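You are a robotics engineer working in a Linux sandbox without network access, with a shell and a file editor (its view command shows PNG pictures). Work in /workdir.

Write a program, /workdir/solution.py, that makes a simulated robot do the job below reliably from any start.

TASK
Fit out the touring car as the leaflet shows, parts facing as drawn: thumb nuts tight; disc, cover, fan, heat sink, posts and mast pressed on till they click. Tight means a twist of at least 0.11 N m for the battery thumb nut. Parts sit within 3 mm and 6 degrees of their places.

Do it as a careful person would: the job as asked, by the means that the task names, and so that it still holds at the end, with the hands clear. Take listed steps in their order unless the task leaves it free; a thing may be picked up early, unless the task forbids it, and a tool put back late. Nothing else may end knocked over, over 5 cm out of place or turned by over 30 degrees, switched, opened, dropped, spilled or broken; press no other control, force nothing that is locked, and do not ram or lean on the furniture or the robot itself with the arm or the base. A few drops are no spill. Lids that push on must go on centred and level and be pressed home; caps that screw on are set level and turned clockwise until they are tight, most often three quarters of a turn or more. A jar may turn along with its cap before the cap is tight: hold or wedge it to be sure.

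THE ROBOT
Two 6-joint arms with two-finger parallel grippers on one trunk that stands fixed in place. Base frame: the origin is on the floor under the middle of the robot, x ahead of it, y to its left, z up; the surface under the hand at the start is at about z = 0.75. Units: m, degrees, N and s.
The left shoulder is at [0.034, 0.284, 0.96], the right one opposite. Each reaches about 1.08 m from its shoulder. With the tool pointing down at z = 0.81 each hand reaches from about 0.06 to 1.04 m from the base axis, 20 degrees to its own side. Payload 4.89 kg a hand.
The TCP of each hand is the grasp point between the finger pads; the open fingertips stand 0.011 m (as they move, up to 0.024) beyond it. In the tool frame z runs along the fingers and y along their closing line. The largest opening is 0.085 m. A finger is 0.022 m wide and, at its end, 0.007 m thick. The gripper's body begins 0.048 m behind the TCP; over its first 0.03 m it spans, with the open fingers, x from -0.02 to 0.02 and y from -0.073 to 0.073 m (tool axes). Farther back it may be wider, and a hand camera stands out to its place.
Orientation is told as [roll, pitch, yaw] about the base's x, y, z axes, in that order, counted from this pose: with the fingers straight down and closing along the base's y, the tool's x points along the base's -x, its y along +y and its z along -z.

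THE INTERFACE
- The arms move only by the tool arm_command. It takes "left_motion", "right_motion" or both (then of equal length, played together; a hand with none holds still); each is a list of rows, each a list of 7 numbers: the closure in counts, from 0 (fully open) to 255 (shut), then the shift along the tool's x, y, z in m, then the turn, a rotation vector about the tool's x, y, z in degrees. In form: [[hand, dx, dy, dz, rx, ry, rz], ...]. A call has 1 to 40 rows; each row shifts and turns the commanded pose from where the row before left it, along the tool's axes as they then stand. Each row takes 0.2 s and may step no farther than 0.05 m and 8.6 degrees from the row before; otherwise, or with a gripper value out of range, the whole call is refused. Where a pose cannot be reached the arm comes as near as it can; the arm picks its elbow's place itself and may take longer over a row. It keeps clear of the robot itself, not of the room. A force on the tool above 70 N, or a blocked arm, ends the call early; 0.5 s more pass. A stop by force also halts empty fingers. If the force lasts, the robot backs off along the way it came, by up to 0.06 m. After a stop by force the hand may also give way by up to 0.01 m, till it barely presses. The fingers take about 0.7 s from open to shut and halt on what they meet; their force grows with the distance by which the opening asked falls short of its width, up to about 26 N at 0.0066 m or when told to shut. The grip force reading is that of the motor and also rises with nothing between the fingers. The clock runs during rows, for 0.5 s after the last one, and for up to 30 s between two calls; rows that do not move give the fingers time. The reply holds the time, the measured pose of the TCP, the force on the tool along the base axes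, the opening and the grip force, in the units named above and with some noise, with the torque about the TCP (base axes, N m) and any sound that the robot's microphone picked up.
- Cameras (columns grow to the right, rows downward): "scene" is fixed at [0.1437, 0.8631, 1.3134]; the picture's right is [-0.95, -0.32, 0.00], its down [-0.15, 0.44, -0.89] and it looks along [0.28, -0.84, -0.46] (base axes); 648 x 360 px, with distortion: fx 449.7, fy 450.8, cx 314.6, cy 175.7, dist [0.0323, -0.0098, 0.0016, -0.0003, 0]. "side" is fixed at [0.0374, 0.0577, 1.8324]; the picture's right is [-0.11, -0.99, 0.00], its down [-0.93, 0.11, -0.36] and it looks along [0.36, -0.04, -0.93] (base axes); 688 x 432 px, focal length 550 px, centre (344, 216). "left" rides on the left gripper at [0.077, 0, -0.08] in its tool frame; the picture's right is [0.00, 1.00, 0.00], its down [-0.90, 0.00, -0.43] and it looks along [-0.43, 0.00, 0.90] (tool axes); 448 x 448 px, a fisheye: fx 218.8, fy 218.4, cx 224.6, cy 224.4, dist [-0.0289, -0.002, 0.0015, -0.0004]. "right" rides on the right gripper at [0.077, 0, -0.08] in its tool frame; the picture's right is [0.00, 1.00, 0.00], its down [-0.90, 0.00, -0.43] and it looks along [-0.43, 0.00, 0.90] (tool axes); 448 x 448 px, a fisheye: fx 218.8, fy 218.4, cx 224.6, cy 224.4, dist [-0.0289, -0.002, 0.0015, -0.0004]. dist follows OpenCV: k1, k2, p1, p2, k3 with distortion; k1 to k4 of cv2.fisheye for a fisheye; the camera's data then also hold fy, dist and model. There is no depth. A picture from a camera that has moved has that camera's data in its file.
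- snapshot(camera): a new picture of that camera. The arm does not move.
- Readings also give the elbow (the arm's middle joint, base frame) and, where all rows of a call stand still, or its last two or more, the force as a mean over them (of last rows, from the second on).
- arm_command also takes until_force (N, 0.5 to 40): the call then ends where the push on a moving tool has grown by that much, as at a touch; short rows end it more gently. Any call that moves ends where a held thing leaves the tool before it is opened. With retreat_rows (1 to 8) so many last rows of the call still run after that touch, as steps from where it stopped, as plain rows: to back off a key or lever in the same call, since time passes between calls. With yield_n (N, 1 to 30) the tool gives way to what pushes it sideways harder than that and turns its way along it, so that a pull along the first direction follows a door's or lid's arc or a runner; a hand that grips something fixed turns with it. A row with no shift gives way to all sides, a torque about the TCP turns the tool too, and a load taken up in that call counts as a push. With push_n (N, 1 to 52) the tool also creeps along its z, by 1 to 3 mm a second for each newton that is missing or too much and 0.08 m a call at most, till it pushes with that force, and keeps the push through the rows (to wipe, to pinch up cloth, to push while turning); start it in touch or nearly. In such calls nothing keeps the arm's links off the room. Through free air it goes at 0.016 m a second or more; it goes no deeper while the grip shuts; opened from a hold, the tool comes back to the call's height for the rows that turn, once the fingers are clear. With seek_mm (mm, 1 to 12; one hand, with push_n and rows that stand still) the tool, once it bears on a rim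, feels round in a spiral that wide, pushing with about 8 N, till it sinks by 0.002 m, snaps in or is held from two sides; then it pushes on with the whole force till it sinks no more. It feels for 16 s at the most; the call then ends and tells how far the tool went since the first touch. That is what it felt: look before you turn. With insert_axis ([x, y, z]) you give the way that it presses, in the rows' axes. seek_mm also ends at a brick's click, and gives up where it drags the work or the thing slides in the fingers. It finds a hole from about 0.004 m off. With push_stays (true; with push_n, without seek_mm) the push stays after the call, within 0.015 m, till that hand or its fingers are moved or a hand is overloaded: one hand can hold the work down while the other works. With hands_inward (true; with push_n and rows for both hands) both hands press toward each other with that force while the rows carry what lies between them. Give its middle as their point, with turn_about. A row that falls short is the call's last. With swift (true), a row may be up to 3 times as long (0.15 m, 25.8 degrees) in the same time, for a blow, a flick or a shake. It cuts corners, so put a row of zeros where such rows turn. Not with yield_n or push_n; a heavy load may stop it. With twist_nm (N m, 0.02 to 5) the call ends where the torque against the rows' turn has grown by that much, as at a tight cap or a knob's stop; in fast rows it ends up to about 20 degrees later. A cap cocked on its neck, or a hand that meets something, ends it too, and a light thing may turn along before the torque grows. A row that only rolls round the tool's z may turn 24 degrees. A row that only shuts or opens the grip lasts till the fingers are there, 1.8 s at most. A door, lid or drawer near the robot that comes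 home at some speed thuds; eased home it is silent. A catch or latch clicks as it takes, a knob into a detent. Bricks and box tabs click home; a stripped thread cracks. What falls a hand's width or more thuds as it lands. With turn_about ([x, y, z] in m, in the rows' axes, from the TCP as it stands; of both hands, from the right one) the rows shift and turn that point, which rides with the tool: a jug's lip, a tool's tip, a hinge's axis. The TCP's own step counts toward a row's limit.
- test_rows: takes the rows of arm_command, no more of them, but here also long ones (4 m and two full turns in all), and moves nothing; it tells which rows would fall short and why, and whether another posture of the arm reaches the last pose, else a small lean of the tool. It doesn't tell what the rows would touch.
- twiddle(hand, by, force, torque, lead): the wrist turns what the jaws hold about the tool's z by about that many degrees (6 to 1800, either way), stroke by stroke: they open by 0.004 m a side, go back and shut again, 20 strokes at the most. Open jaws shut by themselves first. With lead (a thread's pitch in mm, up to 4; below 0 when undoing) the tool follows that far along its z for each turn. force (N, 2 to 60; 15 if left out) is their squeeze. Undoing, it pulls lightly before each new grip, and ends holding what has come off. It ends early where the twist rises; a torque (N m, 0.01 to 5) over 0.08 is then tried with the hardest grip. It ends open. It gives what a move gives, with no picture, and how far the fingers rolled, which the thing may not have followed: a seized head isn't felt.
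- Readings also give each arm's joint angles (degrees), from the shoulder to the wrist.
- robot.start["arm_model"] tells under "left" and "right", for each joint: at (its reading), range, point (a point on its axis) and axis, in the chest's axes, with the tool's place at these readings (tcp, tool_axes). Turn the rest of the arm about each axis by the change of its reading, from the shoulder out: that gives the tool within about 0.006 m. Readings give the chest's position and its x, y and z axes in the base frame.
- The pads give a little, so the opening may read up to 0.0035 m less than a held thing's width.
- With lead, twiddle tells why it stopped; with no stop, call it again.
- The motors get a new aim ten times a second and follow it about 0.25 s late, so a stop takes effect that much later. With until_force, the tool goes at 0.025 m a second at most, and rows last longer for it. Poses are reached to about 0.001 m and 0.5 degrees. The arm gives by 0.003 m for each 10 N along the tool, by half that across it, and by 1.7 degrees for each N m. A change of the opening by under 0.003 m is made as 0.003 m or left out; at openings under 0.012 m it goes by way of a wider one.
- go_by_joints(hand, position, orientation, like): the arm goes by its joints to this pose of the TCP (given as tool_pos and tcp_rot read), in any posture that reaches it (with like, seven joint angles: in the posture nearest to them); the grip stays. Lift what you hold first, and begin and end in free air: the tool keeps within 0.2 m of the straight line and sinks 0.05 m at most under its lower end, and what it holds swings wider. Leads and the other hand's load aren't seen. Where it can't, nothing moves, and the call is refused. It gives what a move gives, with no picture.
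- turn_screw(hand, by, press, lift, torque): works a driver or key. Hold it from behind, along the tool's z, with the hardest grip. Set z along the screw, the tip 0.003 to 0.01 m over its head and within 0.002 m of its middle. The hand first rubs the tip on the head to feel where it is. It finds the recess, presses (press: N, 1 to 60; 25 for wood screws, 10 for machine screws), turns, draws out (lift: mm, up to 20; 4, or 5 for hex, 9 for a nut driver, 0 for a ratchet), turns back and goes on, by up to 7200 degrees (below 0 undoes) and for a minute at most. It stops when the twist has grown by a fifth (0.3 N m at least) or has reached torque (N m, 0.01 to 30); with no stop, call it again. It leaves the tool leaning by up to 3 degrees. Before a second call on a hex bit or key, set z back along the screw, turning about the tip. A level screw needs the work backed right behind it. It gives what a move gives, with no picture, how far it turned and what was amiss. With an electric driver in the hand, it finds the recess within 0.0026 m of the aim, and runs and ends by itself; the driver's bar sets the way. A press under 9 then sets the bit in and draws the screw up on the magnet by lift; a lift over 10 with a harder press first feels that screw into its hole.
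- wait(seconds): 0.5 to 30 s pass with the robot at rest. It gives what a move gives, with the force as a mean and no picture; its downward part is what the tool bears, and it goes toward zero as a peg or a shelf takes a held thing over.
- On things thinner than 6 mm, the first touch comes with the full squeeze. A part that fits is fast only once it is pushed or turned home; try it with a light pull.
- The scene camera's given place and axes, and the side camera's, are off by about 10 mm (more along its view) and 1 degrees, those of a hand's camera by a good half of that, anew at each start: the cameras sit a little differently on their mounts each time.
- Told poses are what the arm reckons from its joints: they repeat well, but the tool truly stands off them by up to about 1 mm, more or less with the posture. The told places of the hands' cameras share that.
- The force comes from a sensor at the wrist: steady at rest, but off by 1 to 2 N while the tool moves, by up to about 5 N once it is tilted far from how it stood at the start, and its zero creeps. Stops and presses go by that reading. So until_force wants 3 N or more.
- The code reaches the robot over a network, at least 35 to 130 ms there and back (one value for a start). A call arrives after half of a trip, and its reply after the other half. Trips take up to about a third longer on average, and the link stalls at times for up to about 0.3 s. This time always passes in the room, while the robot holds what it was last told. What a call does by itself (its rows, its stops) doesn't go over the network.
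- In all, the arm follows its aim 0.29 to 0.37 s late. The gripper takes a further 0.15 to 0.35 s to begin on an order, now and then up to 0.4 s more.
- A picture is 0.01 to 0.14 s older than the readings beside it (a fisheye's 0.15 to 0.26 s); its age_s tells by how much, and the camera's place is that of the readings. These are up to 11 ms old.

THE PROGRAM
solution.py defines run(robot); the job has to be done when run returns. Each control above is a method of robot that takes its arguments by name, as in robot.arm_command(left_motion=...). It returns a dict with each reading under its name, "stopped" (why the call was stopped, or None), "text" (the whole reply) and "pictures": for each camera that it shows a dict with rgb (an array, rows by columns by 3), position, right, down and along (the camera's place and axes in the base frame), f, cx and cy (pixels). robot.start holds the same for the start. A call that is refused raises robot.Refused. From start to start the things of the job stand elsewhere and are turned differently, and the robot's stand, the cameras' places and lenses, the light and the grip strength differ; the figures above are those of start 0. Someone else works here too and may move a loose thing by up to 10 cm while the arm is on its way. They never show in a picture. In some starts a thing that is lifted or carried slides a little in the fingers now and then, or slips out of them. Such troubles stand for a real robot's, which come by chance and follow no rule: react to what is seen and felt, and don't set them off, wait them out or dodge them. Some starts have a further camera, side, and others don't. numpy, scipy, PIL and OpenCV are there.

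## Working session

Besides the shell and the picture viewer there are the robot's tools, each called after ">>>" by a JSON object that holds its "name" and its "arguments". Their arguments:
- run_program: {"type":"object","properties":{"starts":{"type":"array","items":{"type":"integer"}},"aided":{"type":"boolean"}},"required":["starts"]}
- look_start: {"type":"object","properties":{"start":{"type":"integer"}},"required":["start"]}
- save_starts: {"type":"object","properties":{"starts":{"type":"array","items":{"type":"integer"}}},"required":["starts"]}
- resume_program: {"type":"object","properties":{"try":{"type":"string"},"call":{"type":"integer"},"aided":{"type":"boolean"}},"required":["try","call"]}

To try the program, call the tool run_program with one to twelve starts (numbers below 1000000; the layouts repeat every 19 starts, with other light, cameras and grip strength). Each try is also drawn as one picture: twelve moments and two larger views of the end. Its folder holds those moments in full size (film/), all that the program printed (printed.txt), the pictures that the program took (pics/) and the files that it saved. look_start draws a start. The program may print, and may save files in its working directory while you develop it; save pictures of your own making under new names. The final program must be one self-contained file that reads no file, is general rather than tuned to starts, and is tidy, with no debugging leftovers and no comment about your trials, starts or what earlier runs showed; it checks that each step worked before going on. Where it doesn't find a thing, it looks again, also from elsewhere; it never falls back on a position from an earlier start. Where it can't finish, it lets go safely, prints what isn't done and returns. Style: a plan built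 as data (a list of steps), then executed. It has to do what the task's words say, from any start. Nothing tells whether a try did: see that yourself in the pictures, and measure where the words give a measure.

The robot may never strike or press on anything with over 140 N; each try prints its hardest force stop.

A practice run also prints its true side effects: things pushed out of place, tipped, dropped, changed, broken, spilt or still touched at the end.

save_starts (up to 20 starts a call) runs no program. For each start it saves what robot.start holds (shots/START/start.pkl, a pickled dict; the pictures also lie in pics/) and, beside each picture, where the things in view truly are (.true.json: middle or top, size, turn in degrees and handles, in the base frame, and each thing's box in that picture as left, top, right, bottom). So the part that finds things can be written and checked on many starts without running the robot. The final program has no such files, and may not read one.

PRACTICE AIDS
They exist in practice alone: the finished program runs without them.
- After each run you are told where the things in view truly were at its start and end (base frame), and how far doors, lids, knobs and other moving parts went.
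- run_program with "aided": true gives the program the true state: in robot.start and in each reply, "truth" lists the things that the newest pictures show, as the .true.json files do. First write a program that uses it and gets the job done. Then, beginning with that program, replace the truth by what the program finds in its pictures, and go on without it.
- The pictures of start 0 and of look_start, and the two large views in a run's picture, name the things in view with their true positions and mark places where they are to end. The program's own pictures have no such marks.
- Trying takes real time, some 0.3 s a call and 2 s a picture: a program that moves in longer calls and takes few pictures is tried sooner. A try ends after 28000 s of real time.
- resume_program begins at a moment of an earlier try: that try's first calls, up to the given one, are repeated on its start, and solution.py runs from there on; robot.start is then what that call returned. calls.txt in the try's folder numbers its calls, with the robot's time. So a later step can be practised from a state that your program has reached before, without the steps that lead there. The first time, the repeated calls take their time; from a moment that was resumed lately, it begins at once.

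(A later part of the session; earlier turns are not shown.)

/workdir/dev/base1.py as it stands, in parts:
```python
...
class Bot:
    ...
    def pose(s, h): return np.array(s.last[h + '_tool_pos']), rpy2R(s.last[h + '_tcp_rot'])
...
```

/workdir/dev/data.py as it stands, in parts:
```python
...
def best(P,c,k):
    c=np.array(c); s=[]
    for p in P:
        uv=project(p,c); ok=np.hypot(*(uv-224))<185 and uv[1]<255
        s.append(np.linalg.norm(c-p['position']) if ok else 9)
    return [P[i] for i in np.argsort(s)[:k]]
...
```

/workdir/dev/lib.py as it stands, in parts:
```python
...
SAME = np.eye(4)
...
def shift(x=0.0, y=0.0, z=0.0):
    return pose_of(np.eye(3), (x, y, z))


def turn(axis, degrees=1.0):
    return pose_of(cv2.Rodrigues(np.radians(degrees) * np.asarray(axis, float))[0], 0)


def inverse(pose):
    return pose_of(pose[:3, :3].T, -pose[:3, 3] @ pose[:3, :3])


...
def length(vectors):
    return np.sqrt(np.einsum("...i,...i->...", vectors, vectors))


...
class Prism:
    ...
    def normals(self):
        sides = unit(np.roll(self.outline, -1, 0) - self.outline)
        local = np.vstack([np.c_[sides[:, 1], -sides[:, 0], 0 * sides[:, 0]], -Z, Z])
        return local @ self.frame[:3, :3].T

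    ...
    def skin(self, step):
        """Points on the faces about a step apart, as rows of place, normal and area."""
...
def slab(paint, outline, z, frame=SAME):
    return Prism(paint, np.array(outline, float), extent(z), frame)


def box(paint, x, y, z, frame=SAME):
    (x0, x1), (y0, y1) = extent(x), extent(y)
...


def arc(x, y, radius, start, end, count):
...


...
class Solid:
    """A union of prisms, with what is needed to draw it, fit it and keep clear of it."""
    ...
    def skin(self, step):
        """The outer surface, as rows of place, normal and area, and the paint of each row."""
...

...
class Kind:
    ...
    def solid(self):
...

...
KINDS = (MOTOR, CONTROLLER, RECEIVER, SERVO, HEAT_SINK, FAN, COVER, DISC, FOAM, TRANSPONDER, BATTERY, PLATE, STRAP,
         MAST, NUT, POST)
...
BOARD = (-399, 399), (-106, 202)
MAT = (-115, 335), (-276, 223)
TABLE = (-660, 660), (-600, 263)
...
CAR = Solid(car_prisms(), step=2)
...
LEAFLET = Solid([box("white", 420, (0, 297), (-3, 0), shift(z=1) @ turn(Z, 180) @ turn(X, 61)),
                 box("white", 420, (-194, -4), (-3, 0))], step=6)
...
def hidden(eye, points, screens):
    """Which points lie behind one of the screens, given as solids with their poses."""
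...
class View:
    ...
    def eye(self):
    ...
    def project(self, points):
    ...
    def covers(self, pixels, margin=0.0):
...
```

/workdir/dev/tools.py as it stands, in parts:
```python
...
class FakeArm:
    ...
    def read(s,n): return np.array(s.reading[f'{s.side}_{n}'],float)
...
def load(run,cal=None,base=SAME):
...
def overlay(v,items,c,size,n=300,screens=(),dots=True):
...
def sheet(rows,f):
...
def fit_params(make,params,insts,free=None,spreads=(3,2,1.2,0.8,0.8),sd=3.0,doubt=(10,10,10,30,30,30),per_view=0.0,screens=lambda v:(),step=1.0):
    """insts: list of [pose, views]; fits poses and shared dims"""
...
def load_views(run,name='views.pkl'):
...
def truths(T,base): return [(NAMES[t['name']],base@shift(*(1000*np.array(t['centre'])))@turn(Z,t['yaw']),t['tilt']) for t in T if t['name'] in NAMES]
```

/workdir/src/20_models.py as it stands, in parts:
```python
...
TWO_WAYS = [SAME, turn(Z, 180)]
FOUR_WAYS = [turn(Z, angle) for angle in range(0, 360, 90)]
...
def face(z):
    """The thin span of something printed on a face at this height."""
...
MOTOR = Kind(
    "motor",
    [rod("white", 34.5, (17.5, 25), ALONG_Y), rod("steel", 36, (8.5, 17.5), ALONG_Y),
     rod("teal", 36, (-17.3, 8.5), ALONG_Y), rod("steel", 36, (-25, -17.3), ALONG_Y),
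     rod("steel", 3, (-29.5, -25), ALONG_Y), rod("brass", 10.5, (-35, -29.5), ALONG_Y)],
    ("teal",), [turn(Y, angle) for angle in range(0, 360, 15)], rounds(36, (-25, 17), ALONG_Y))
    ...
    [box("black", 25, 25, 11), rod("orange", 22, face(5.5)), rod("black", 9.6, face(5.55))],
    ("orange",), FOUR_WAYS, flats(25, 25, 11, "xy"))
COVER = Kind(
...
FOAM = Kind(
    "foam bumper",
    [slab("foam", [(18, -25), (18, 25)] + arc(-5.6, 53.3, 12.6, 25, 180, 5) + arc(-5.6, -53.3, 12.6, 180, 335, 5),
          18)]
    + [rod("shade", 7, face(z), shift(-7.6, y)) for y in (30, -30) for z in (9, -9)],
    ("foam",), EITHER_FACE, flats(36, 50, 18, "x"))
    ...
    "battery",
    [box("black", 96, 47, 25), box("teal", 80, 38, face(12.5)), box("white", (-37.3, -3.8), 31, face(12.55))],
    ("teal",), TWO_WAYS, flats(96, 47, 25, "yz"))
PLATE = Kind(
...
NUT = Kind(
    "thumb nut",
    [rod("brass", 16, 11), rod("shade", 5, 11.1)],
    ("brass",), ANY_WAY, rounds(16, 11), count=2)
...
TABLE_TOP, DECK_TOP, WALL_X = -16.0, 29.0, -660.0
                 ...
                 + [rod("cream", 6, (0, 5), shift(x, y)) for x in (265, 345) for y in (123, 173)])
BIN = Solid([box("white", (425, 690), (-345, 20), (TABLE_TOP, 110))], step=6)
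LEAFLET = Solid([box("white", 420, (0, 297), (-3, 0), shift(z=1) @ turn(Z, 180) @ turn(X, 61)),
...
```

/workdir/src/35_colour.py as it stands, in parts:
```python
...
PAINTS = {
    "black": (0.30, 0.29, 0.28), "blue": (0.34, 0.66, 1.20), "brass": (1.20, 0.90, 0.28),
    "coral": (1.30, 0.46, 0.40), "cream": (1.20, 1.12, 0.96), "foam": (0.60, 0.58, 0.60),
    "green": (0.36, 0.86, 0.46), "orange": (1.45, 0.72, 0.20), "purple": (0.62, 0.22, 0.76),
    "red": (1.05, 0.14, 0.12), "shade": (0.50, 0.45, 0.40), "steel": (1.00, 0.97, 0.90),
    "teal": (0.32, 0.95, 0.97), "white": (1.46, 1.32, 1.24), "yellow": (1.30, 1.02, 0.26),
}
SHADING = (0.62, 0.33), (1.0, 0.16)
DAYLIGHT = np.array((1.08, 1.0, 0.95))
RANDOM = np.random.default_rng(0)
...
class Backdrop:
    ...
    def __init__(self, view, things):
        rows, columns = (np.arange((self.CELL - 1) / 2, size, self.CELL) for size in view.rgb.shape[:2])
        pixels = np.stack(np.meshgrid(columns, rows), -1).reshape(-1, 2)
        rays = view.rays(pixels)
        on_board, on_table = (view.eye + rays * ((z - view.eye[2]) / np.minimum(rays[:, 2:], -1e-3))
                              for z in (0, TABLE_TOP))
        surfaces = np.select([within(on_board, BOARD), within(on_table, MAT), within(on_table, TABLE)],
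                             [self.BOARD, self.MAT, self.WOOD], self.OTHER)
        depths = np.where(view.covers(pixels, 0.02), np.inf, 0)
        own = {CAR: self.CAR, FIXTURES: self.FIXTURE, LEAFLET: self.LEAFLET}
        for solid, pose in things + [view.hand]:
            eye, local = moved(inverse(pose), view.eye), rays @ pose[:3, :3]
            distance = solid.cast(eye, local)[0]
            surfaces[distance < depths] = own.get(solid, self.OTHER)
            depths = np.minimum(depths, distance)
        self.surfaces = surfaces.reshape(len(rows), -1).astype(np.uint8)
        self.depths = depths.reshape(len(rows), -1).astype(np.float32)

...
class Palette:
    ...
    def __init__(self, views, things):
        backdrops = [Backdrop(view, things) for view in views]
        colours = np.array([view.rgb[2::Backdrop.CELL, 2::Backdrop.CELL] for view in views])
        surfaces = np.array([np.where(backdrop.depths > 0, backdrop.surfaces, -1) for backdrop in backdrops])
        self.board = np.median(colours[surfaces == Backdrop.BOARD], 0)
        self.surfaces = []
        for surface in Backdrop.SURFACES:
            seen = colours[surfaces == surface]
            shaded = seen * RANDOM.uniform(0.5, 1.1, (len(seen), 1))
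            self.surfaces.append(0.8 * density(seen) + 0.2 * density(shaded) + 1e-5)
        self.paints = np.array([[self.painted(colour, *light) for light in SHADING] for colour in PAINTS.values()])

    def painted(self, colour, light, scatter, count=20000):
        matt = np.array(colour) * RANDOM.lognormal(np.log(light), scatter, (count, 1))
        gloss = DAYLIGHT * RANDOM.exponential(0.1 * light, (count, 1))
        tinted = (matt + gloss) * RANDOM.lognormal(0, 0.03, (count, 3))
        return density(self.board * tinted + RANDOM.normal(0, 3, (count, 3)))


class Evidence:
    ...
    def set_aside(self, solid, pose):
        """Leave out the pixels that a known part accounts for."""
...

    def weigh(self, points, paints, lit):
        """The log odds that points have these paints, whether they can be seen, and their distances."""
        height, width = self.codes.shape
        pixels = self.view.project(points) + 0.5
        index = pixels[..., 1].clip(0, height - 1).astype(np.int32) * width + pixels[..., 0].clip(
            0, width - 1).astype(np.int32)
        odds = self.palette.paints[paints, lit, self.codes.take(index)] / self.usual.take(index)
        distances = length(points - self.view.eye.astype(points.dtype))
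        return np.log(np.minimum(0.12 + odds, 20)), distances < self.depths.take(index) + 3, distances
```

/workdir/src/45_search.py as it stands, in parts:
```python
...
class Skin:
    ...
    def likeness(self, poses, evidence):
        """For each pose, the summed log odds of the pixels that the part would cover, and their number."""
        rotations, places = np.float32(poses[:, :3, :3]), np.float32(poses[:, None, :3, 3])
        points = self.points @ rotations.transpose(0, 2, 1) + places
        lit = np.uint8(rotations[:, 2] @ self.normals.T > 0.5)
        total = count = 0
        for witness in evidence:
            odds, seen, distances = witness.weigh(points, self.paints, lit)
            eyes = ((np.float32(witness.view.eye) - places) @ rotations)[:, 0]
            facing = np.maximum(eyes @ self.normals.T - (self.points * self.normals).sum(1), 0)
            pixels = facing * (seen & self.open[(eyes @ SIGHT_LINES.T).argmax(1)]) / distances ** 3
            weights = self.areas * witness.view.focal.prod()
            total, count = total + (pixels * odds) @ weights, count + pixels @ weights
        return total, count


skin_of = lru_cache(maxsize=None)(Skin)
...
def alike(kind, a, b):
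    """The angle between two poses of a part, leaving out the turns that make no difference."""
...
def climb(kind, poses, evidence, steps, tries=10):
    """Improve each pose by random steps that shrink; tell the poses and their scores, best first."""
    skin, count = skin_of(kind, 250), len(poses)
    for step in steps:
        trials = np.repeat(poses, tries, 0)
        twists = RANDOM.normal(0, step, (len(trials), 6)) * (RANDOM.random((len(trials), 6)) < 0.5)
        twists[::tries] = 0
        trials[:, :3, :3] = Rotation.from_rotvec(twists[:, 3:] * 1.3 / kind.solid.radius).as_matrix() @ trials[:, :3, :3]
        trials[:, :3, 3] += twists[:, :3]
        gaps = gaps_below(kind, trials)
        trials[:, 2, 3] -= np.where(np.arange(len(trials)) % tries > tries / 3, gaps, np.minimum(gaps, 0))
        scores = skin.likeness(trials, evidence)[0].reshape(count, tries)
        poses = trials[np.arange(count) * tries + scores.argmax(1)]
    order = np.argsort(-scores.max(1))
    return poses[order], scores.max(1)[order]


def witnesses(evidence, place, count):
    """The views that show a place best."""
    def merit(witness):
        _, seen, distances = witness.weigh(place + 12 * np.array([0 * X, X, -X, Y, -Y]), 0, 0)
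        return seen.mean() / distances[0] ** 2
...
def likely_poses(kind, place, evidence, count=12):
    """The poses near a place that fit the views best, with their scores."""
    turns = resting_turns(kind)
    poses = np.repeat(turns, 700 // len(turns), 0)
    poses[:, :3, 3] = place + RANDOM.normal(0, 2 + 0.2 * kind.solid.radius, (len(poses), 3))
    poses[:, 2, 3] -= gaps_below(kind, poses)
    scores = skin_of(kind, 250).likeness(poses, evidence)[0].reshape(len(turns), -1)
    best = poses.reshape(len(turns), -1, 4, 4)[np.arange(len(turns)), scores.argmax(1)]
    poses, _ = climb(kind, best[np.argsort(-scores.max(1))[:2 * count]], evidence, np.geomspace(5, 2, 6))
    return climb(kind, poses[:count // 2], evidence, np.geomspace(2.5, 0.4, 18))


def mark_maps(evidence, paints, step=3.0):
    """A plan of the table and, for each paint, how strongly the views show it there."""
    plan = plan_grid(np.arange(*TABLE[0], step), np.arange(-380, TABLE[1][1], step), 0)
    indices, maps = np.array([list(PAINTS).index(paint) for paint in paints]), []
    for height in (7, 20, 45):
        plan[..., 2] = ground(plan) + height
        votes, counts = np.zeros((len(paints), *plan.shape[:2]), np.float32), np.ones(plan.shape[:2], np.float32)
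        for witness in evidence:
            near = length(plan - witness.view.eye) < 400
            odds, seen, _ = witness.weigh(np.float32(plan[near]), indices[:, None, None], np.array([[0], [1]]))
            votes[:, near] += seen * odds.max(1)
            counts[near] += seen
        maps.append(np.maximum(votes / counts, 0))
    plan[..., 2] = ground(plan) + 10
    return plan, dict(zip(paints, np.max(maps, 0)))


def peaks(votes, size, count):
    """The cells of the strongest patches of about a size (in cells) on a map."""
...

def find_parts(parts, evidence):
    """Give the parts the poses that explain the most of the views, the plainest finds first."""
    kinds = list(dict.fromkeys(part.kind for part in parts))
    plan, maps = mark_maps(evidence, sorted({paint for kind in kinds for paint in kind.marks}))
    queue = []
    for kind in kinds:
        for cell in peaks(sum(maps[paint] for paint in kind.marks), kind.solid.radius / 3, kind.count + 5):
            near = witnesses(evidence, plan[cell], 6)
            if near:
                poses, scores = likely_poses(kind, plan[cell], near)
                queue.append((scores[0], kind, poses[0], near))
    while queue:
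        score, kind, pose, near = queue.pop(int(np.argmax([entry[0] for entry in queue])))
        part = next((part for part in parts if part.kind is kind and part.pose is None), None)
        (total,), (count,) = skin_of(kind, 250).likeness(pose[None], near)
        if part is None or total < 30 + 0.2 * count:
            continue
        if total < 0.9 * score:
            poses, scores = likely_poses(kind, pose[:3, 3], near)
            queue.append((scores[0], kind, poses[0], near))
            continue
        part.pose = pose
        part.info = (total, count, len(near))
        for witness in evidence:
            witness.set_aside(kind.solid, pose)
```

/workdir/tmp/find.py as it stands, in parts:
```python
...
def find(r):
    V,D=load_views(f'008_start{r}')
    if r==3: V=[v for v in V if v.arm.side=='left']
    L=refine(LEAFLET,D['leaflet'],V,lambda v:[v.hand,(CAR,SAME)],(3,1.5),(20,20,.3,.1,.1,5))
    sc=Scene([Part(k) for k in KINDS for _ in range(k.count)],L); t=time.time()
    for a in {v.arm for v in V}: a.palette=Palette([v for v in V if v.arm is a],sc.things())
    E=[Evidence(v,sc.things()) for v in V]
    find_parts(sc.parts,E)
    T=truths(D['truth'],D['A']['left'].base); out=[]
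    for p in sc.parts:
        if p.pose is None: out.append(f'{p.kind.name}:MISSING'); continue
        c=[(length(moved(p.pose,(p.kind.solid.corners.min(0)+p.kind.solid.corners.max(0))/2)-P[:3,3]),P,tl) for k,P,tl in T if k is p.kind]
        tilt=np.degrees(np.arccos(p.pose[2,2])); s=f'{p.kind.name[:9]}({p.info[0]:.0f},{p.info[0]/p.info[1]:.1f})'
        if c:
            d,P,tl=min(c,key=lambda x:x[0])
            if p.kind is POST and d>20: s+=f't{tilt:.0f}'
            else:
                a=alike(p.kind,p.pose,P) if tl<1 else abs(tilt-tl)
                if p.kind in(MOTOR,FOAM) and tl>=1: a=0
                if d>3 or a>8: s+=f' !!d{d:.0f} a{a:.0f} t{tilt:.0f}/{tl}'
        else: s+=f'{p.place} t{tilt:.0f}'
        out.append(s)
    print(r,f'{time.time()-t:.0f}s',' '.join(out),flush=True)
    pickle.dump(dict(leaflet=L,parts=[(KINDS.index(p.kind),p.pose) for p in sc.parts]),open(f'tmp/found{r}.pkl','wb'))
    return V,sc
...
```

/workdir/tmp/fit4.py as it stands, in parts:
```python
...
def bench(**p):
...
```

```bash
cd /workdir && cat > tmp/showf.py <<'E'
from tools import *
rows=[];row=[]
for a in sys.argv[1:]:
    r,name=a.split(':'); V,D=load_views(f'008_start{r}'); F=pickle.load(open(f'tmp/found{r}.pkl','rb'))
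    idx=int(name[-1]) if name[-1].isdigit() else 0; name=name.rstrip('0123456789'); tr=name.endswith('!'); k=globals()[name.rstrip('!')]
    P=[p for i,p in F['parts'] if KINDS[i] is k][idx]
    if tr: P=[p for kk,p,_ in truths(D['truth'],D['A']['left'].base) if kk is k][idx]
    c=P[:3,3]; W=[v for v in V if v.covers(v.project(c),.08) and not hidden(v.eye,c[None],[v.hand,(CAR,SAME),(LEAFLET,F['leaflet'])])[0]]
    W=sorted(W,key=lambda v:length(v.eye-c))[:3]
    row+=[overlay(v,[(k.solid,P)],c,k.solid.radius*2+40,220,dots=(i==1)) for i,v in enumerate((W*3)[:3])]
    if len(row)==6: rows.append(row); row=[]
sheet(rows+([row] if row else []),'tmp/o.png')
E
./py tmp/showf.py 0:DISC! 12:FAN! 5:POST3 5:BATTERY 9:HEAT_SINK 12:FOAM 0:SERVO 9:STRAP 9:POST1 9:PLATE
```

```text
(no output)
```

View /workdir/tmp/o.png

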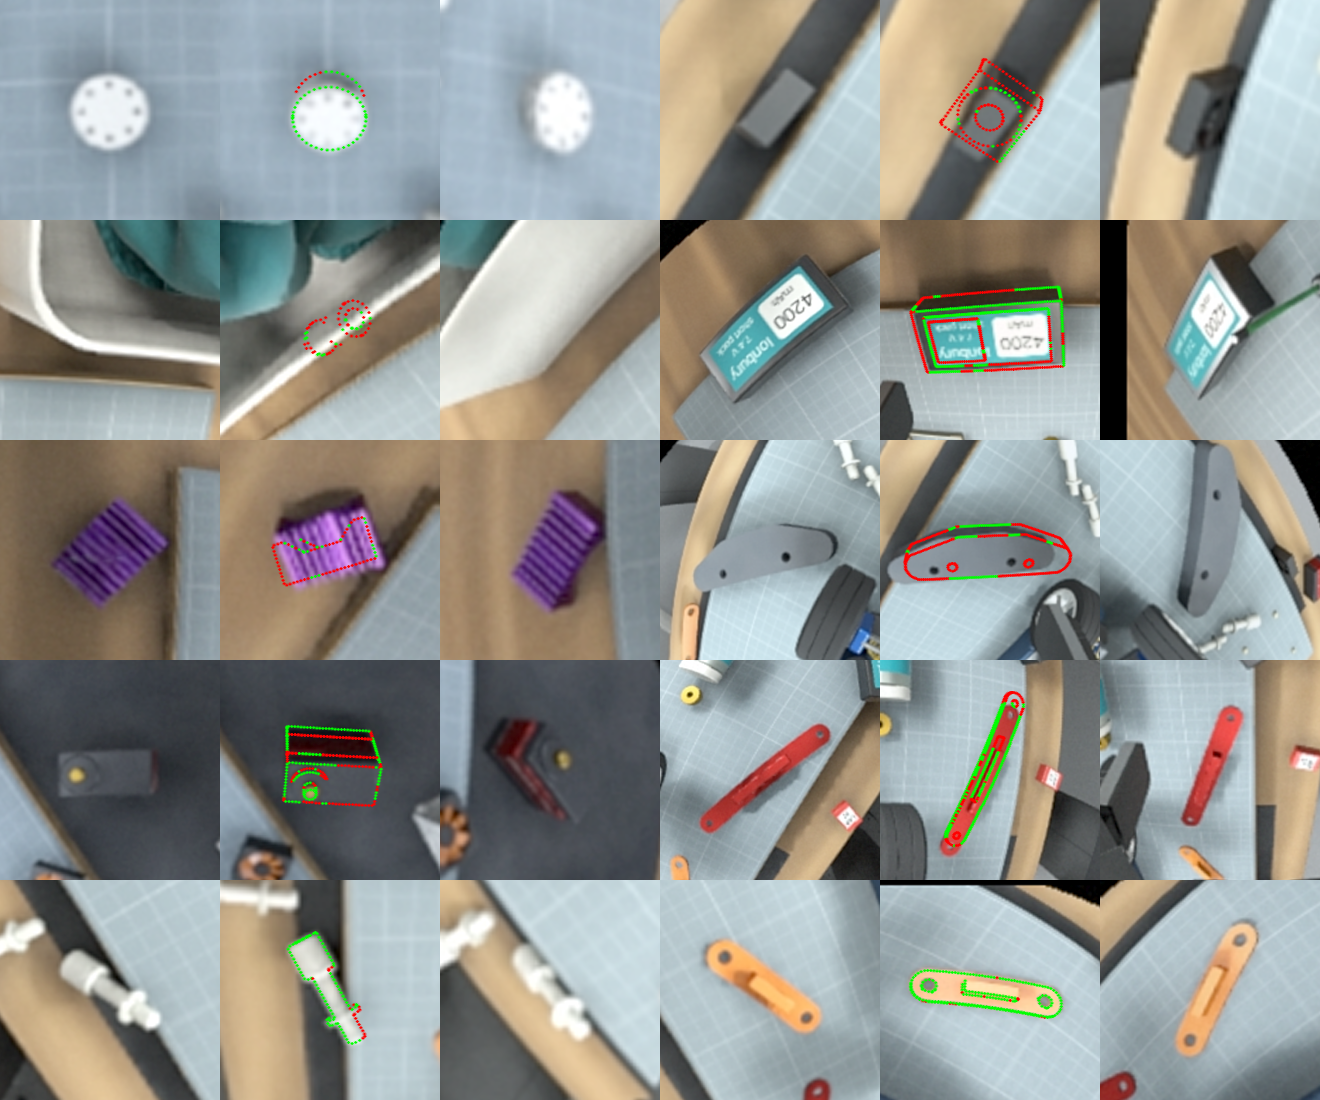

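```bash
cd /workdir
cat > tmp/t.py <<'E'
from tools import *
import json
B=pickle.load(open('tmp/bench.pkl','rb'))
print(type(B), B[0] if not isinstance(B,dict) else list(B.items())[0])
E
./py tmp/t.py
```

```text
<class 'dict'> (0, array([543.2 ,  25.  ,  89.94,  -0.  ]))
```

```bash
cd /workdir && cat > tmp/t.py <<'E'
from tools import *
import json,glob
B=pickle.load(open('tmp/bench.pkl','rb'))
im=np.full((620,1300,3),255,np.uint8); px=lambda p:(int(p[0]+680),int(290-p[1]))
def rect(b,c): cv2.rectangle(im,px((b[0][0],b[1][0])),px((b[0][1],b[1][1])),c)
rect(BOARD,(200,100,0)); rect(MAT,(90,90,90)); rect(TABLE,(0,100,200)); rect(((425,690),(-345,20)),(0,0,0)); rect(((-160,196),(-93,93)),(0,0,0))
for i in range(19):
    base=inverse(shift(B[i][0],B[i][1],766)@turn(Z,B[i][2])); seen=set()
    for f in glob.glob(f'shots/{i}/pics/*.true.json'):
        for k,P,t in truths(json.load(open(f))['things'],base):
            cv2.putText(im,k.name[:2]+str(i),px(P[:3,3]-(9,4,0)),0,.36,(0,0,220) if t>45 else (0,140,0) if t>2 else (0,0,0))
cv2.imwrite('tmp/o.png',im)
E
./py tmp/t.py
```

```text
(no output)
```

View /workdir/tmp/o.png

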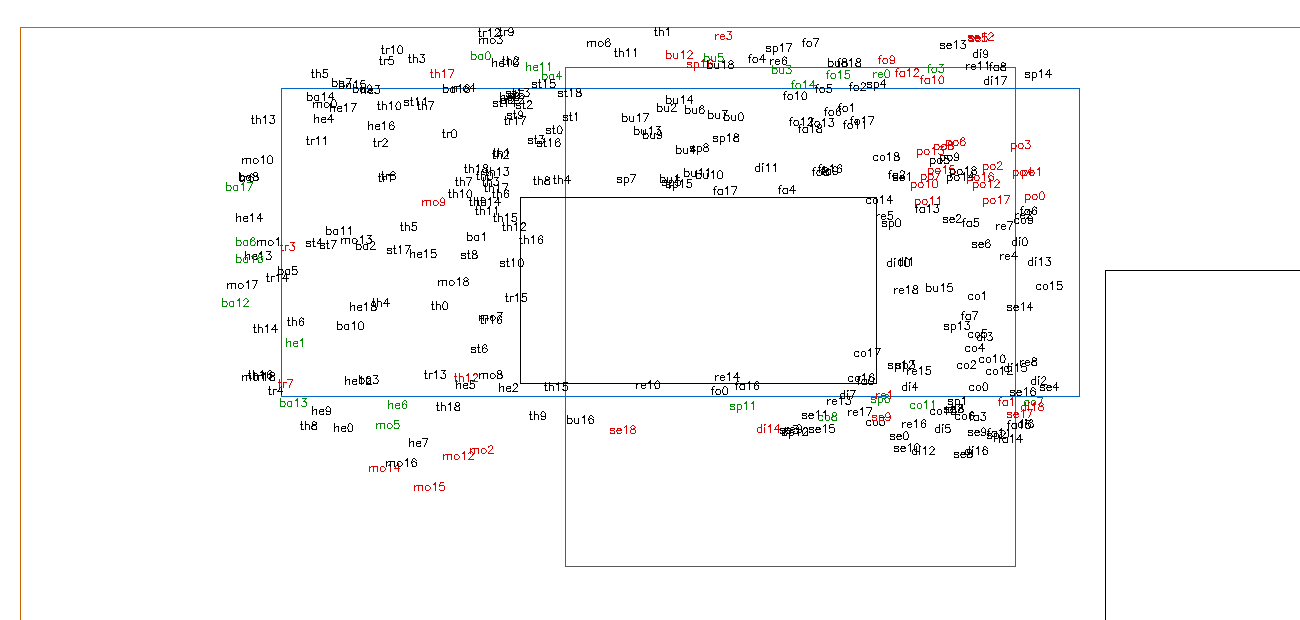

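```bash
cd /workdir && cat > tmp/t.py <<'E'
from tools import *
rows=[]
def mk(x0,y0,y1,z,r): return [slab('white',arc(x0+r,y1-r,r,90,180,5)+arc(x0+r,y0+r,r,180,270,5)+[(700,y0),(700,y1)],(z-.2,z))]
for r in (5,0,12):
    V,D=load_views(f'008_start{r}'); V=[v for v in V if v.eye[0]>200]
    I=[[SAME,V]]
    P,S=fit_params(mk,dict(x0=425,y0=-345,y1=20,z=110,r=30),I,spreads=(9,6,4,3,2,1.2),sd=10,doubt=(.01,)*6,screens=lambda v:[v.hand],step=5)
    c=np.array([440,0,80.])
    W=sorted([v for v in V if v.covers(v.project(c),.15) and not hidden(v.eye,c[None],[v.hand])[0]],key=lambda v:length(v.eye-c))[:4]
    rows.append([overlay(v,[(S,SAME)],c,400,330,[v.hand]) for v in W])
sheet(rows[:2],'tmp/o.png')
E
./py tmp/t.py
```

```text
x0=427.94 y0=-345.00? y1=13.52 z=107.39? r=19.52?
x0=430.37 y0=-345.00? y1=14.31 z=106.81? r=17.66?
x0=424.93 y0=-350.79? y1=5.78 z=74.99 r=22.55?
```

View /workdir/tmp/o.png

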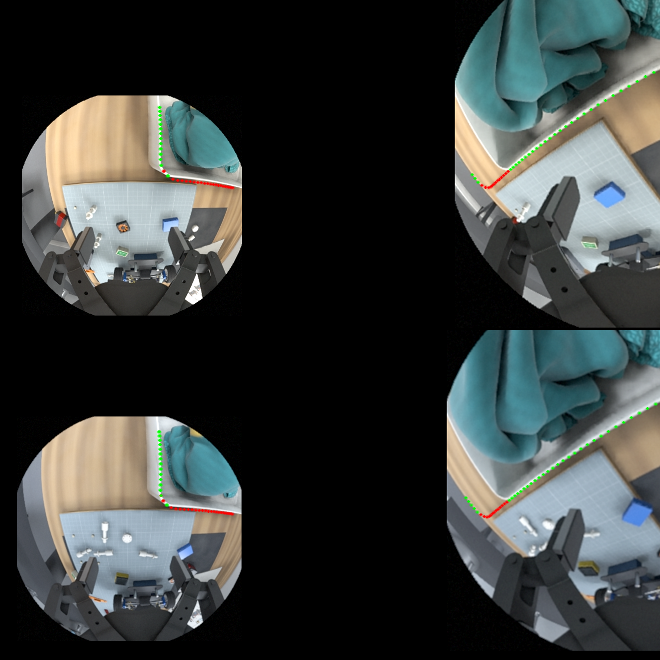

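```bash
cd /workdir && cat > tmp/t.py <<'E'
from tools import *
V,D=load_views('008_start0'); V=[v for v in V if v.eye[0]>180]
print([v.eye for v in V])
ims=[]
for v in V[:8]:
    im=v.rgb[:,:,::-1].copy()
    for z,c in((110,(0,0,255)),(135,(255,0,255)),(85,(0,255,0))):
        g=np.vstack([np.linspace((425,-200,z),(425,20,z),23),np.linspace((425,20,z),(625,20,z),21)])
        for p in v.project(g): cv2.circle(im,tuple(int(a) for a in p),1,c,-1)
    ims.append(im)
sheet([ims[:3],ims[3:6]],'tmp/o.png')
E
./py tmp/t.py
```

```text
[array([ 204.94, -184.16,  206.38]), array([214.6 ,  44.45, 204.82]), array([215.91, 204.02, 204.64]), array([344.87, 203.19, 205.39]), array([345.28,  43.08, 204.54]), array([ 335.9 , -184.11,  206.16]), array([ 446.32, -185.21,  205.37]), array([455.04,  43.04, 204.74]), array([443.05, 238.53, 205.15])]
```

View /workdir/tmp/o.png

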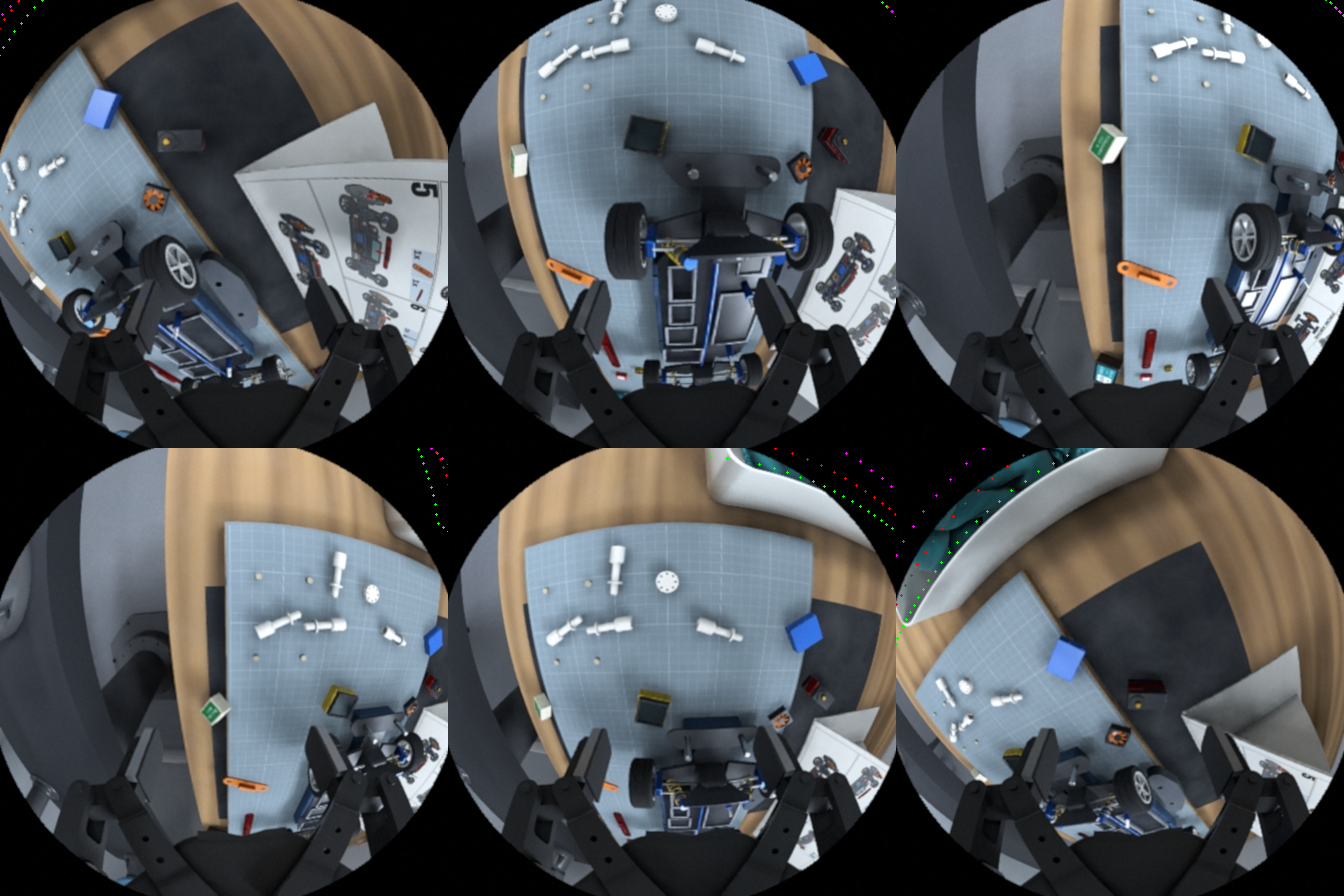

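```bash
cd /workdir && cat > tmp/t.py <<'E'
from tools import *
def mk(x0,y0,y1,z,r): return [slab('white',arc(x0+r,y1-r,r,90,180,5)+arc(x0+r,y0+r,r,180,270,5)+[(700,y0),(700,y1)],(z-.2,z))]
for r in (5,0,9,16):
    V,D=load_views(f'008_start{r}'); V=[v for v in V if v.eye[0]>200]
    I=[[SAME,V]]
    P,S=fit_params(mk,dict(x0=425,y0=-345,y1=6,z=73,r=22),I,spreads=(6,4,3,2,1.2),sd=10,doubt=(.01,)*6,screens=lambda v:[v.hand],step=5)
E
./py tmp/t.py
python3 - <<'E'
p='/workdir/src/20_models.py'; s=open(p).read()
s=s.replace('''BIN = Solid([box("white", (425, 690), (-345, 20), (TABLE_TOP, 110))], step=6)''','''BIN = Solid([box("white", (420, 690), (-355, 11), (TABLE_TOP, 80)), box("teal", (445, 670), (-335, -10), (80, 110))],
            step=6)''')
s=s.replace('''box("white", (-37.3, -3.8), 31, face(12.55))],
    ("teal",), TWO_WAYS,''','''box("white", (3.8, 37.3), 31, face(12.55))],
    ("teal",), [SAME],''')
open(p,'w').write(s)
p='/workdir/src/35_colour.py'; s=open(p).read()
s=s.replace("""            depths = np.minimum(depths, distance)
""","""            depths = np.where(np.isfinite(distance) & (solid is BIN), 0, np.minimum(depths, distance))
""")
open(p,'w').write(s)
p='/workdir/src/45_search.py'; s=open(p).read()
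i=s.index('def find_parts')
s=s[:i]+'''def find_parts(parts, evidence):
    """Give the parts the poses that explain the most of the views, the plainest finds first."""
    queue, tried = [], []
    for least in (1.5, 1.5, 1.0, 0.6, 0.2):
        kinds = list(dict.fromkeys(part.kind for part in parts if part.pose is None))
        if not kinds:
            break
        plan, maps = mark_maps(evidence, sorted({paint for kind in kinds for paint in kind.marks}))
        for kind in kinds:
            for paint in kind.marks:
                places = [plan[cell] for cell in peaks(maps[paint], kind.solid.radius / 3, 12)]
                places = [place for place in places if all(k is not kind or length(place - p) > 10 for k, p in tried)]
                for place in places[:kind.count + 1]:
                    tried.append((kind, place))
                    near = witnesses(evidence, place, 6)
                    if near:
                        poses, scores = likely_poses(kind, place, near)
                        queue.append([scores[0], kind, poses[0], near])
        waiting = []
        while queue:
            entry = score, kind, pose, near = queue.pop(int(np.argmax([entry[0] for entry in queue])))
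            part = next((part for part in parts if part.kind is kind and part.pose is None), None)
            (total,), (count,) = skin_of(kind, 250).likeness(pose[None], near)
            if part is None or total < 30:
                continue
            if total < 0.9 * score:
                poses, scores = likely_poses(kind, pose[:3, 3], near)
                queue.append([scores[0], kind, poses[0], near])
            elif total < least * (count + 300):
                waiting.append(entry)
            else:
                part.pose = pose
                part.info = (total, count, len(near))
                for witness in evidence:
                    witness.set_aside(kind.solid, pose)
        queue = waiting
'''
s=s.replace('''    poses, _ = climb(kind, best[np.argsort(-scores.max(1))[:2 * count]], evidence, np.geomspace(5, 2, 6))
    return climb(kind, poses[:count // 2], evidence, np.geomspace(2.5, 0.4, 18))''','''    step = 2.5 + 0.1 * kind.solid.radius
    poses, _ = climb(kind, best[np.argsort(-scores.max(1))[:2 * count]], evidence, np.geomspace(step, step / 2, 6))
    return climb(kind, poses[:count // 2], evidence, np.geomspace(step * 0.7, 0.4, 22))''')
s=s.replace('''        trials[:, :3, :3] = Rotation.from_rotvec(twists[:, 3:] * 1.3 / kind.solid.radius).as_matrix() @ trials[:, :3, :3]
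        trials[:, :3, 3] += twists[:, :3]
''','''        trials[:, :3, 3] += (trials[:, :3, :3] @ twists[:, :3, None])[..., 0]
        trials[:, :3, :3] = trials[:, :3, :3] @ Rotation.from_rotvec(twists[:, 3:] / levers).as_matrix()
''').replace('''    skin, count = skin_of(kind, 250), len(poses)
''','''    skin, count = skin_of(kind, 250), len(poses)
    levers = np.array([length(np.cross(skin.points, axis)).max() for axis in (X, Y, Z)])
''')
open(p,'w').write(s)
p='/workdir/src/20_models.py'; s=open(p).read()
s=s.replace('''    ("orange",), FOUR_WAYS''','''    ("orange", "black"), FOUR_WAYS''')
open(p,'w').write(s)
p='/workdir/tmp/find.py'; s=open(p).read()
s=s.replace("a=alike(p.kind,p.pose,P) if","a=alike(p.kind,p.pose,P@turn(Z,180)) if").replace("if p.kind in(MOTOR,FOAM) and tl>=1: a=0","if p.kind in(MOTOR,FOAM) and tl>=1: a=0\n                if p.kind in(NUT,): a=min(a,abs(180-a))")
s=s.replace("s=f'{p.kind.name[:9]}({p.info[0]:.0f},{p.info[0]/p.info[1]:.1f})'","s=f'{p.kind.name[:4]}{p.info[0]/(p.info[1]+300):.1f}'").replace("s+=f'{p.place} t{tilt:.0f}'","s+=f't{tilt:.0f}'")
open(p,'w').write(s)
E
./py tmp/find.py 0 12 1 2 7 3 > tmp/a.txt & ./py tmp/find.py 5 9 14 16 17 18 > tmp/b.txt; wait; cat tmp/a.txt tmp/b.txt
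```

```text
x0=425.03 y0=-345.00? y1=5.18 z=76.12 r=22.00?
x0=425.45 y0=-345.00? y1=5.12 z=76.33 r=22.29?
x0=425.54 y0=-345.00? y1=4.72 z=76.05 r=22.23?
x0=424.80 y0=-345.00? y1=5.61 z=74.18? r=23.16?
0 29s moto2.2 !!d4 a6 t171/0 spee1.7 rece2.0 serv0.5 heat1.3 !!d8 a60 t60/0 fan1.3 !!d122 a178 t178/0 cove1.6 disc2.1 foam1.2 !!d4 a12 t12/0 tran1.7 batt1.6 !!d2 a13 t8/21 bump1.5 stra2.3 mast1.2t1 thum1.3 thum1.3 post2.2t90 post2.1t87 post2.2 post2.2t89
12 26s moto1.4 spee1.4 rece1.8 serv0.6 heat1.7 fan1.4 !!d193 a31 t121/90 cove1.6 disc2.0 foam1.1 tran1.6 batt2.1 bump1.3 !!d3 a5 t116/121 stra2.2 mast1.2t0 thum1.2 thum0.9 !!d5 a62 t62/0 post2.2t89 post2.2 post2.2t89 post2.2t89
1 25s moto1.5 spee0.6 rece2.2 serv2.0 heat1.4 !!d7 a32 t60/28 fan1.7 !!d253 a49 t139/90 cove2.6 disc1.5 !!d6 a61 t61/0 foam1.1 tran1.7 batt1.9 bump0.5 stra1.8 mast1.4t0 thum1.1 thum0.9 post2.2t90 post2.1t87 post2.2t89 post2.2
2 29s moto2.0 spee0.6 rece2.1 serv1.5 heat2.1 fan1.3 !!d95 a124 t122/0 cove2.2 disc2.2 foam1.4 tran1.4 batt1.8 bump0.5 stra2.0 mast1.1t1 thum1.3 thumb nut:MISSING post2.3t88 post2.3 post2.2t89 post2.2t59
7 25s moto1.6 spee1.6 rece1.9 serv0.4 heat1.2 !!d11 a60 t60/0 fan1.6 !!d368 a137 t136/0 cove1.7 disc1.9 foam1.7 !!d6 a17 t17/0 tran1.3 batt2.2 bumper plate:MISSING stra1.8 mast1.0t0 thum1.1 !!d4 a88 t91/0 thum0.8 post2.2t88 post1.9 post1.9t88 post1.4t88
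3 23s moto1.7 spee1.6 rece0.8 !!d5 a24 t156/180 serv0.6 heat1.0 !!d14 a60 t60/0 fan1.6 !!d271 a113 t110/0 cove1.7 !!d3 a3 t3/0 disc2.1 foam1.0 !!d7 a0 t119/42 tran0.3 !!d59 a69 t159/90 batt1.9 !!d12 a12 t5/0 bump2.0 stra1.7 mast0.3t64 thum1.0 !!d4 a87 t93/0 thum0.3 !!d4 a29 t29/0 post2.1t90 post2.2t90 post1.5t58 post2.1
5 28s moto0.9 spee0.7 !!d19 a6 t1/0 rece2.3 serv1.5 heat2.0 fan1.8 !!d304 a149 t148/0 cove2.7 disc2.1 foam1.4 tran1.8 batt1.9 bump1.9 stra2.3 mast1.3t0 thum1.1 thum1.0 !!d6 a61 t119/0 post2.4t88 post2.2t89 post1.8t29 post1.6
9 27s moto1.8 spee1.4 rece2.0 serv0.6 heat1.4 !!d11 a64 t62/0 fan1.2 !!d246 a136 t134/0 cove2.7 disc2.2 foam2.0 tran1.6 batt2.1 bump0.8 stra2.1 !!d5 a14 t14/0 mast1.4t0 thum1.3 thum1.3 post2.3t88 post2.2t59 post2.0t88 post1.5
14 23s moto0.7 spee1.0 !!d3 a8 t8/0 rece2.1 serv1.8 heat1.4 !!d8 a60 t60/0 fan1.8 !!d367 a132 t128/0 cove1.7 disc2.1 foam1.1 !!d6 a0 t61/37 tran0.9 batt2.0 !!d3 a4 t4/0 bump0.7 !!d6 a127 t126/0 stra2.2 !!d4 a20 t20/0 mast0.9t1 thum1.5 thum1.0 post2.3t90 post2.3t89 post2.3t88 post1.5
16 25s moto0.8 spee1.3 rece1.5 serv1.3 heat1.7 fan1.6 !!d220 a151 t149/0 cove1.5 disc2.1 foam1.0 !!d4 a11 t8/0 tran1.4 batt1.6 bump1.1 !!d5 a119 t118/0 stra1.9 mast1.2t0 thum1.2 thum1.0 !!d3 a86 t94/0 post2.3t88 post1.8 post2.0t89 post2.1t89
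17 26s moto0.8 spee1.6 rece1.7 serv1.3 heat1.5 fan1.4 !!d59 a147 t147/0 cove2.3 disc2.3 foam1.0 !!d3 a4 t4/0 tran1.5 batt1.9 bump0.5 stra1.9 mast1.4t0 thum1.2 thum0.4 !!d2 a12 t78/90 post2.3 post2.2t88 post1.9t90 post2.2t88
18 27s moto1.7 spee1.8 rece2.2 serv0.7 heat2.0 fan1.1 !!d96 a102 t95/0 cove2.3 disc1.5 foam1.6 !!d9 a37 t37/0 tran1.2 batt2.0 bump1.2 stra2.4 mast1.3t0 thum1.2 thum1.0 !!d4 a61 t61/0 post2.2t89 post2.2t60 post2.1t90 post1.3
```

```bash
cd /workdir && python3 - <<'E'
p='/workdir/src/20_models.py'; s=open(p).read()
s=s.replace('''    ("orange", "black"), FOUR_WAYS''','''    ("orange",), FOUR_WAYS''')
open(p,'w').write(s)
p='/workdir/src/35_colour.py'; s=open(p).read()
s=s.replace("SHADING = (0.62, 0.33), (1.0, 0.16)\n","GAMMA = 2.2\n")
s=s.replace("np.array([[self.painted(colour, *light) for light in SHADING] for colour in PAINTS.values()])","np.array([self.painted(colour) for colour in PAINTS.values()])")
s=s.replace('''    def painted(self, colour, light, scatter, count=20000):
        matt = np.array(colour) * RANDOM.lognormal(np.log(light), scatter, (count, 1))
        gloss = DAYLIGHT * RANDOM.exponential(0.1 * light, (count, 1))
        tinted = (matt + gloss) * RANDOM.lognormal(0, 0.03, (count, 3))
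''','''    def painted(self, colour, shading=0.2, gloss=0.15, count=20000):
        light = 1.25 * np.exp(-RANDOM.gamma(2, shading, (count, 1)))
        shine = DAYLIGHT * RANDOM.gamma(2, gloss, (count, 1))
        tinted = light * (np.power(colour, GAMMA) + shine ** GAMMA) ** (1 / GAMMA) * RANDOM.lognormal(0, 0.03, (count, 3))
''')
s=s.replace("def weigh(self, points, paints, lit):","def weigh(self, points, paints):").replace("paints[paints, lit, self","paints[paints, self")
open(p,'w').write(s)
p='/workdir/src/45_search.py'; s=open(p).read()
s=s.replace("        lit = np.uint8(rotations[:, 2] @ self.normals.T > 0.5)\n","").replace("self.paints, lit)","self.paints)").replace("-Y]), 0, 0)","-Y]), 0)")
s=s.replace("indices[:, None, None], np.array([[0], [1]]))","indices[:, None])").replace("seen * odds.max(1)","seen * odds")
open(p,'w').write(s)
E
./py tmp/find.py 0 12 1 2 7 3 > tmp/a.txt & ./py tmp/find.py 5 9 14 16 17 18 > tmp/b.txt; wait; cat tmp/a.txt tmp/b.txt
```

```text
0 24s moto2.3 !!d4 a5 t175/0 spee2.1 rece1.7 serv0.7 !!d569 a143 t94/0 heat1.9 !!d7 a159 t159/0 fan1.3 cove2.4 disc1.7 !!d2 a12 t9/0 foam1.0 !!d12 a21 t21/0 tran2.0 batt2.2 bump1.8 !!d2 a9 t9/0 stra2.1 !!d6 a26 t26/0 mast1.4t0 thum1.4 thum1.2 !!d4 a83 t97/0 post1.8t87 post1.8t87 post1.9t88 post1.8
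12 21s moto1.9 spee1.9 rece2.0 serv0.9 heat1.9 fan:MISSING cove1.9 disc2.0 foam0.7 !!d8 a4 t0/0 tran1.9 batt2.4 bump2.0 stra1.8 !!d4 a9 t9/0 mast1.5t1 thum1.7 !!d2 a8 t172/0 thum1.6 post2.2 post2.2t88 post2.2t88 post2.2t89
1 21s moto2.1 spee0.7 !!d3 a9 t9/0 rece2.1 serv2.1 heat2.3 fan:MISSING cove2.3 disc1.8 foam0.8 tran1.9 batt1.1 bump1.9 !!d1 a11 t11/0 stra1.3 !!d3 a1 t0/0 mast1.5t0 thum1.0 !!d4 a48 t48/0 thum0.8 post2.0t88 post2.2t87 post2.0 post1.9t86
2 21s moto2.2 spee0.5 rece1.9 serv1.7 heat2.0 fan1.9 cove2.4 disc2.2 foam0.9 tran1.9 batt1.8 bump1.4 !!d1 a9 t9/0 stra1.4 !!d4 a5 t4/0 mast1.3t1 thum1.5 !!d4 a42 t138/0 thum1.0 !!d1 a10 t8/0 post2.3t87 post2.3 post2.2t87 post2.3t59
7 21s moto1.6 !!d3 a5 t165/0 spee1.6 !!d5 a2 t3/0 rece2.2 servo:MISSING heat2.0 !!d3 a6 t6/0 fan1.7 cove1.8 !!d3 a9 t18/27 disc1.9 !!d3 a9 t8/0 foam1.5 !!d9 a32 t32/0 tran1.3 !!d3 a7 t97/90 batt2.1 !!d3 a2 t2/0 bump1.0 stra1.7 !!d3 a3 t3/0 mast1.2t0 thum1.5 !!d4 a14 t166/0 thum1.2 post2.2t86 post1.9 post1.8t90 post1.7t91
3 20s moto1.6 spee1.7 rece0.5 !!d626 a51 t129/180 serv0.3 !!d3 a5 t5/0 heat1.7 fan0.7 cove1.9 !!d6 a18 t18/0 disc1.9 foam1.3 tran0.3 !!d50 a50 t140/90 batt2.1 !!d5 a3 t3/0 bump2.2 stra2.5 !!d4 a9 t9/0 mast0.3t61 thum1.2 !!d2 a8 t172/0 thum0.3 !!d5 a35 t145/0 post2.1t90 post2.1t87 post2.0 post1.4t86
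5 24s moto2.2 spee1.5 rece2.5 serv1.3 heat2.0 fan1.7 cove2.4 disc2.1 foam1.0 tran1.9 batt2.1 bump2.2 stra1.5 !!d27 a4 t1/0 mast1.3t0 thum1.6 thum1.1 !!d4 a65 t115/0 post2.4t84 post2.2t90 post1.6t1 post1.5
9 21s moto1.5 spee0.8 rece2.1 serv0.4 !!d4 a2 t2/0 heat1.7 !!d4 a10 t10/0 fan2.1 cove2.5 disc2.2 foam1.6 tran1.9 batt2.0 !!d4 a4 t4/0 bump1.5 stra2.0 !!d5 a4 t4/0 mast1.5t0 thum1.4 !!d6 a42 t41/0 thum1.0 !!d5 a59 t121/0 post2.3t87 post2.2t60 post2.1t87 post1.4
14 20s moto1.9 spee1.6 rece2.1 serv2.0 heat2.0 !!d3 a6 t6/0 fan0.7 cove2.5 disc2.1 !!d3 a10 t170/180 foam1.1 tran1.6 batt2.1 bump1.6 !!d3 a15 t15/0 stra2.0 !!d5 a20 t20/0 mast1.2t0 thum1.6 !!d5 a48 t132/0 thum1.5 post2.3t89 post2.3t87 post2.3t92 post1.5
16 20s moto1.8 spee0.3 !!d220 a47 t43/90 rece1.5 serv1.2 heat2.5 fan1.7 cove2.1 disc2.0 !!d2 a9 t6/0 foam1.0 !!d14 a5 t5/0 tran1.9 batt2.4 bump2.0 !!d4 a13 t13/0 stra1.3 !!d4 a2 t2/0 mast1.4t1 thum1.5 !!d2 a15 t14/0 thum1.4 !!d4 a81 t99/0 post2.1t87 post1.9t87 post1.6 post1.8t92
17 20s moto1.8 spee1.8 rece1.8 serv1.2 heat2.5 fan1.7 cove2.6 disc1.6 !!d171 a60 t60/0 foam0.7 tran2.0 batt2.1 bump1.7 stra2.2 mast1.6t0 thum1.6 thum1.0 !!d2 a10 t80/90 post2.3 post2.2t87 post2.3t89 post1.2t13
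18 22s moto1.7 spee2.1 rece2.4 serv0.5 !!d3 a5 t85/90 heat2.3 fan1.7 cove2.7 disc1.3 !!d3 a15 t100/85 foam1.4 !!d9 a34 t34/0 tran1.7 batt1.7 bump1.7 stra2.2 mast1.5t0 thum1.2 !!d4 a77 t77/0 thum1.3 !!d5 a49 t49/0 post2.2t88 post2.1t58 post2.2t85 post1.3
```

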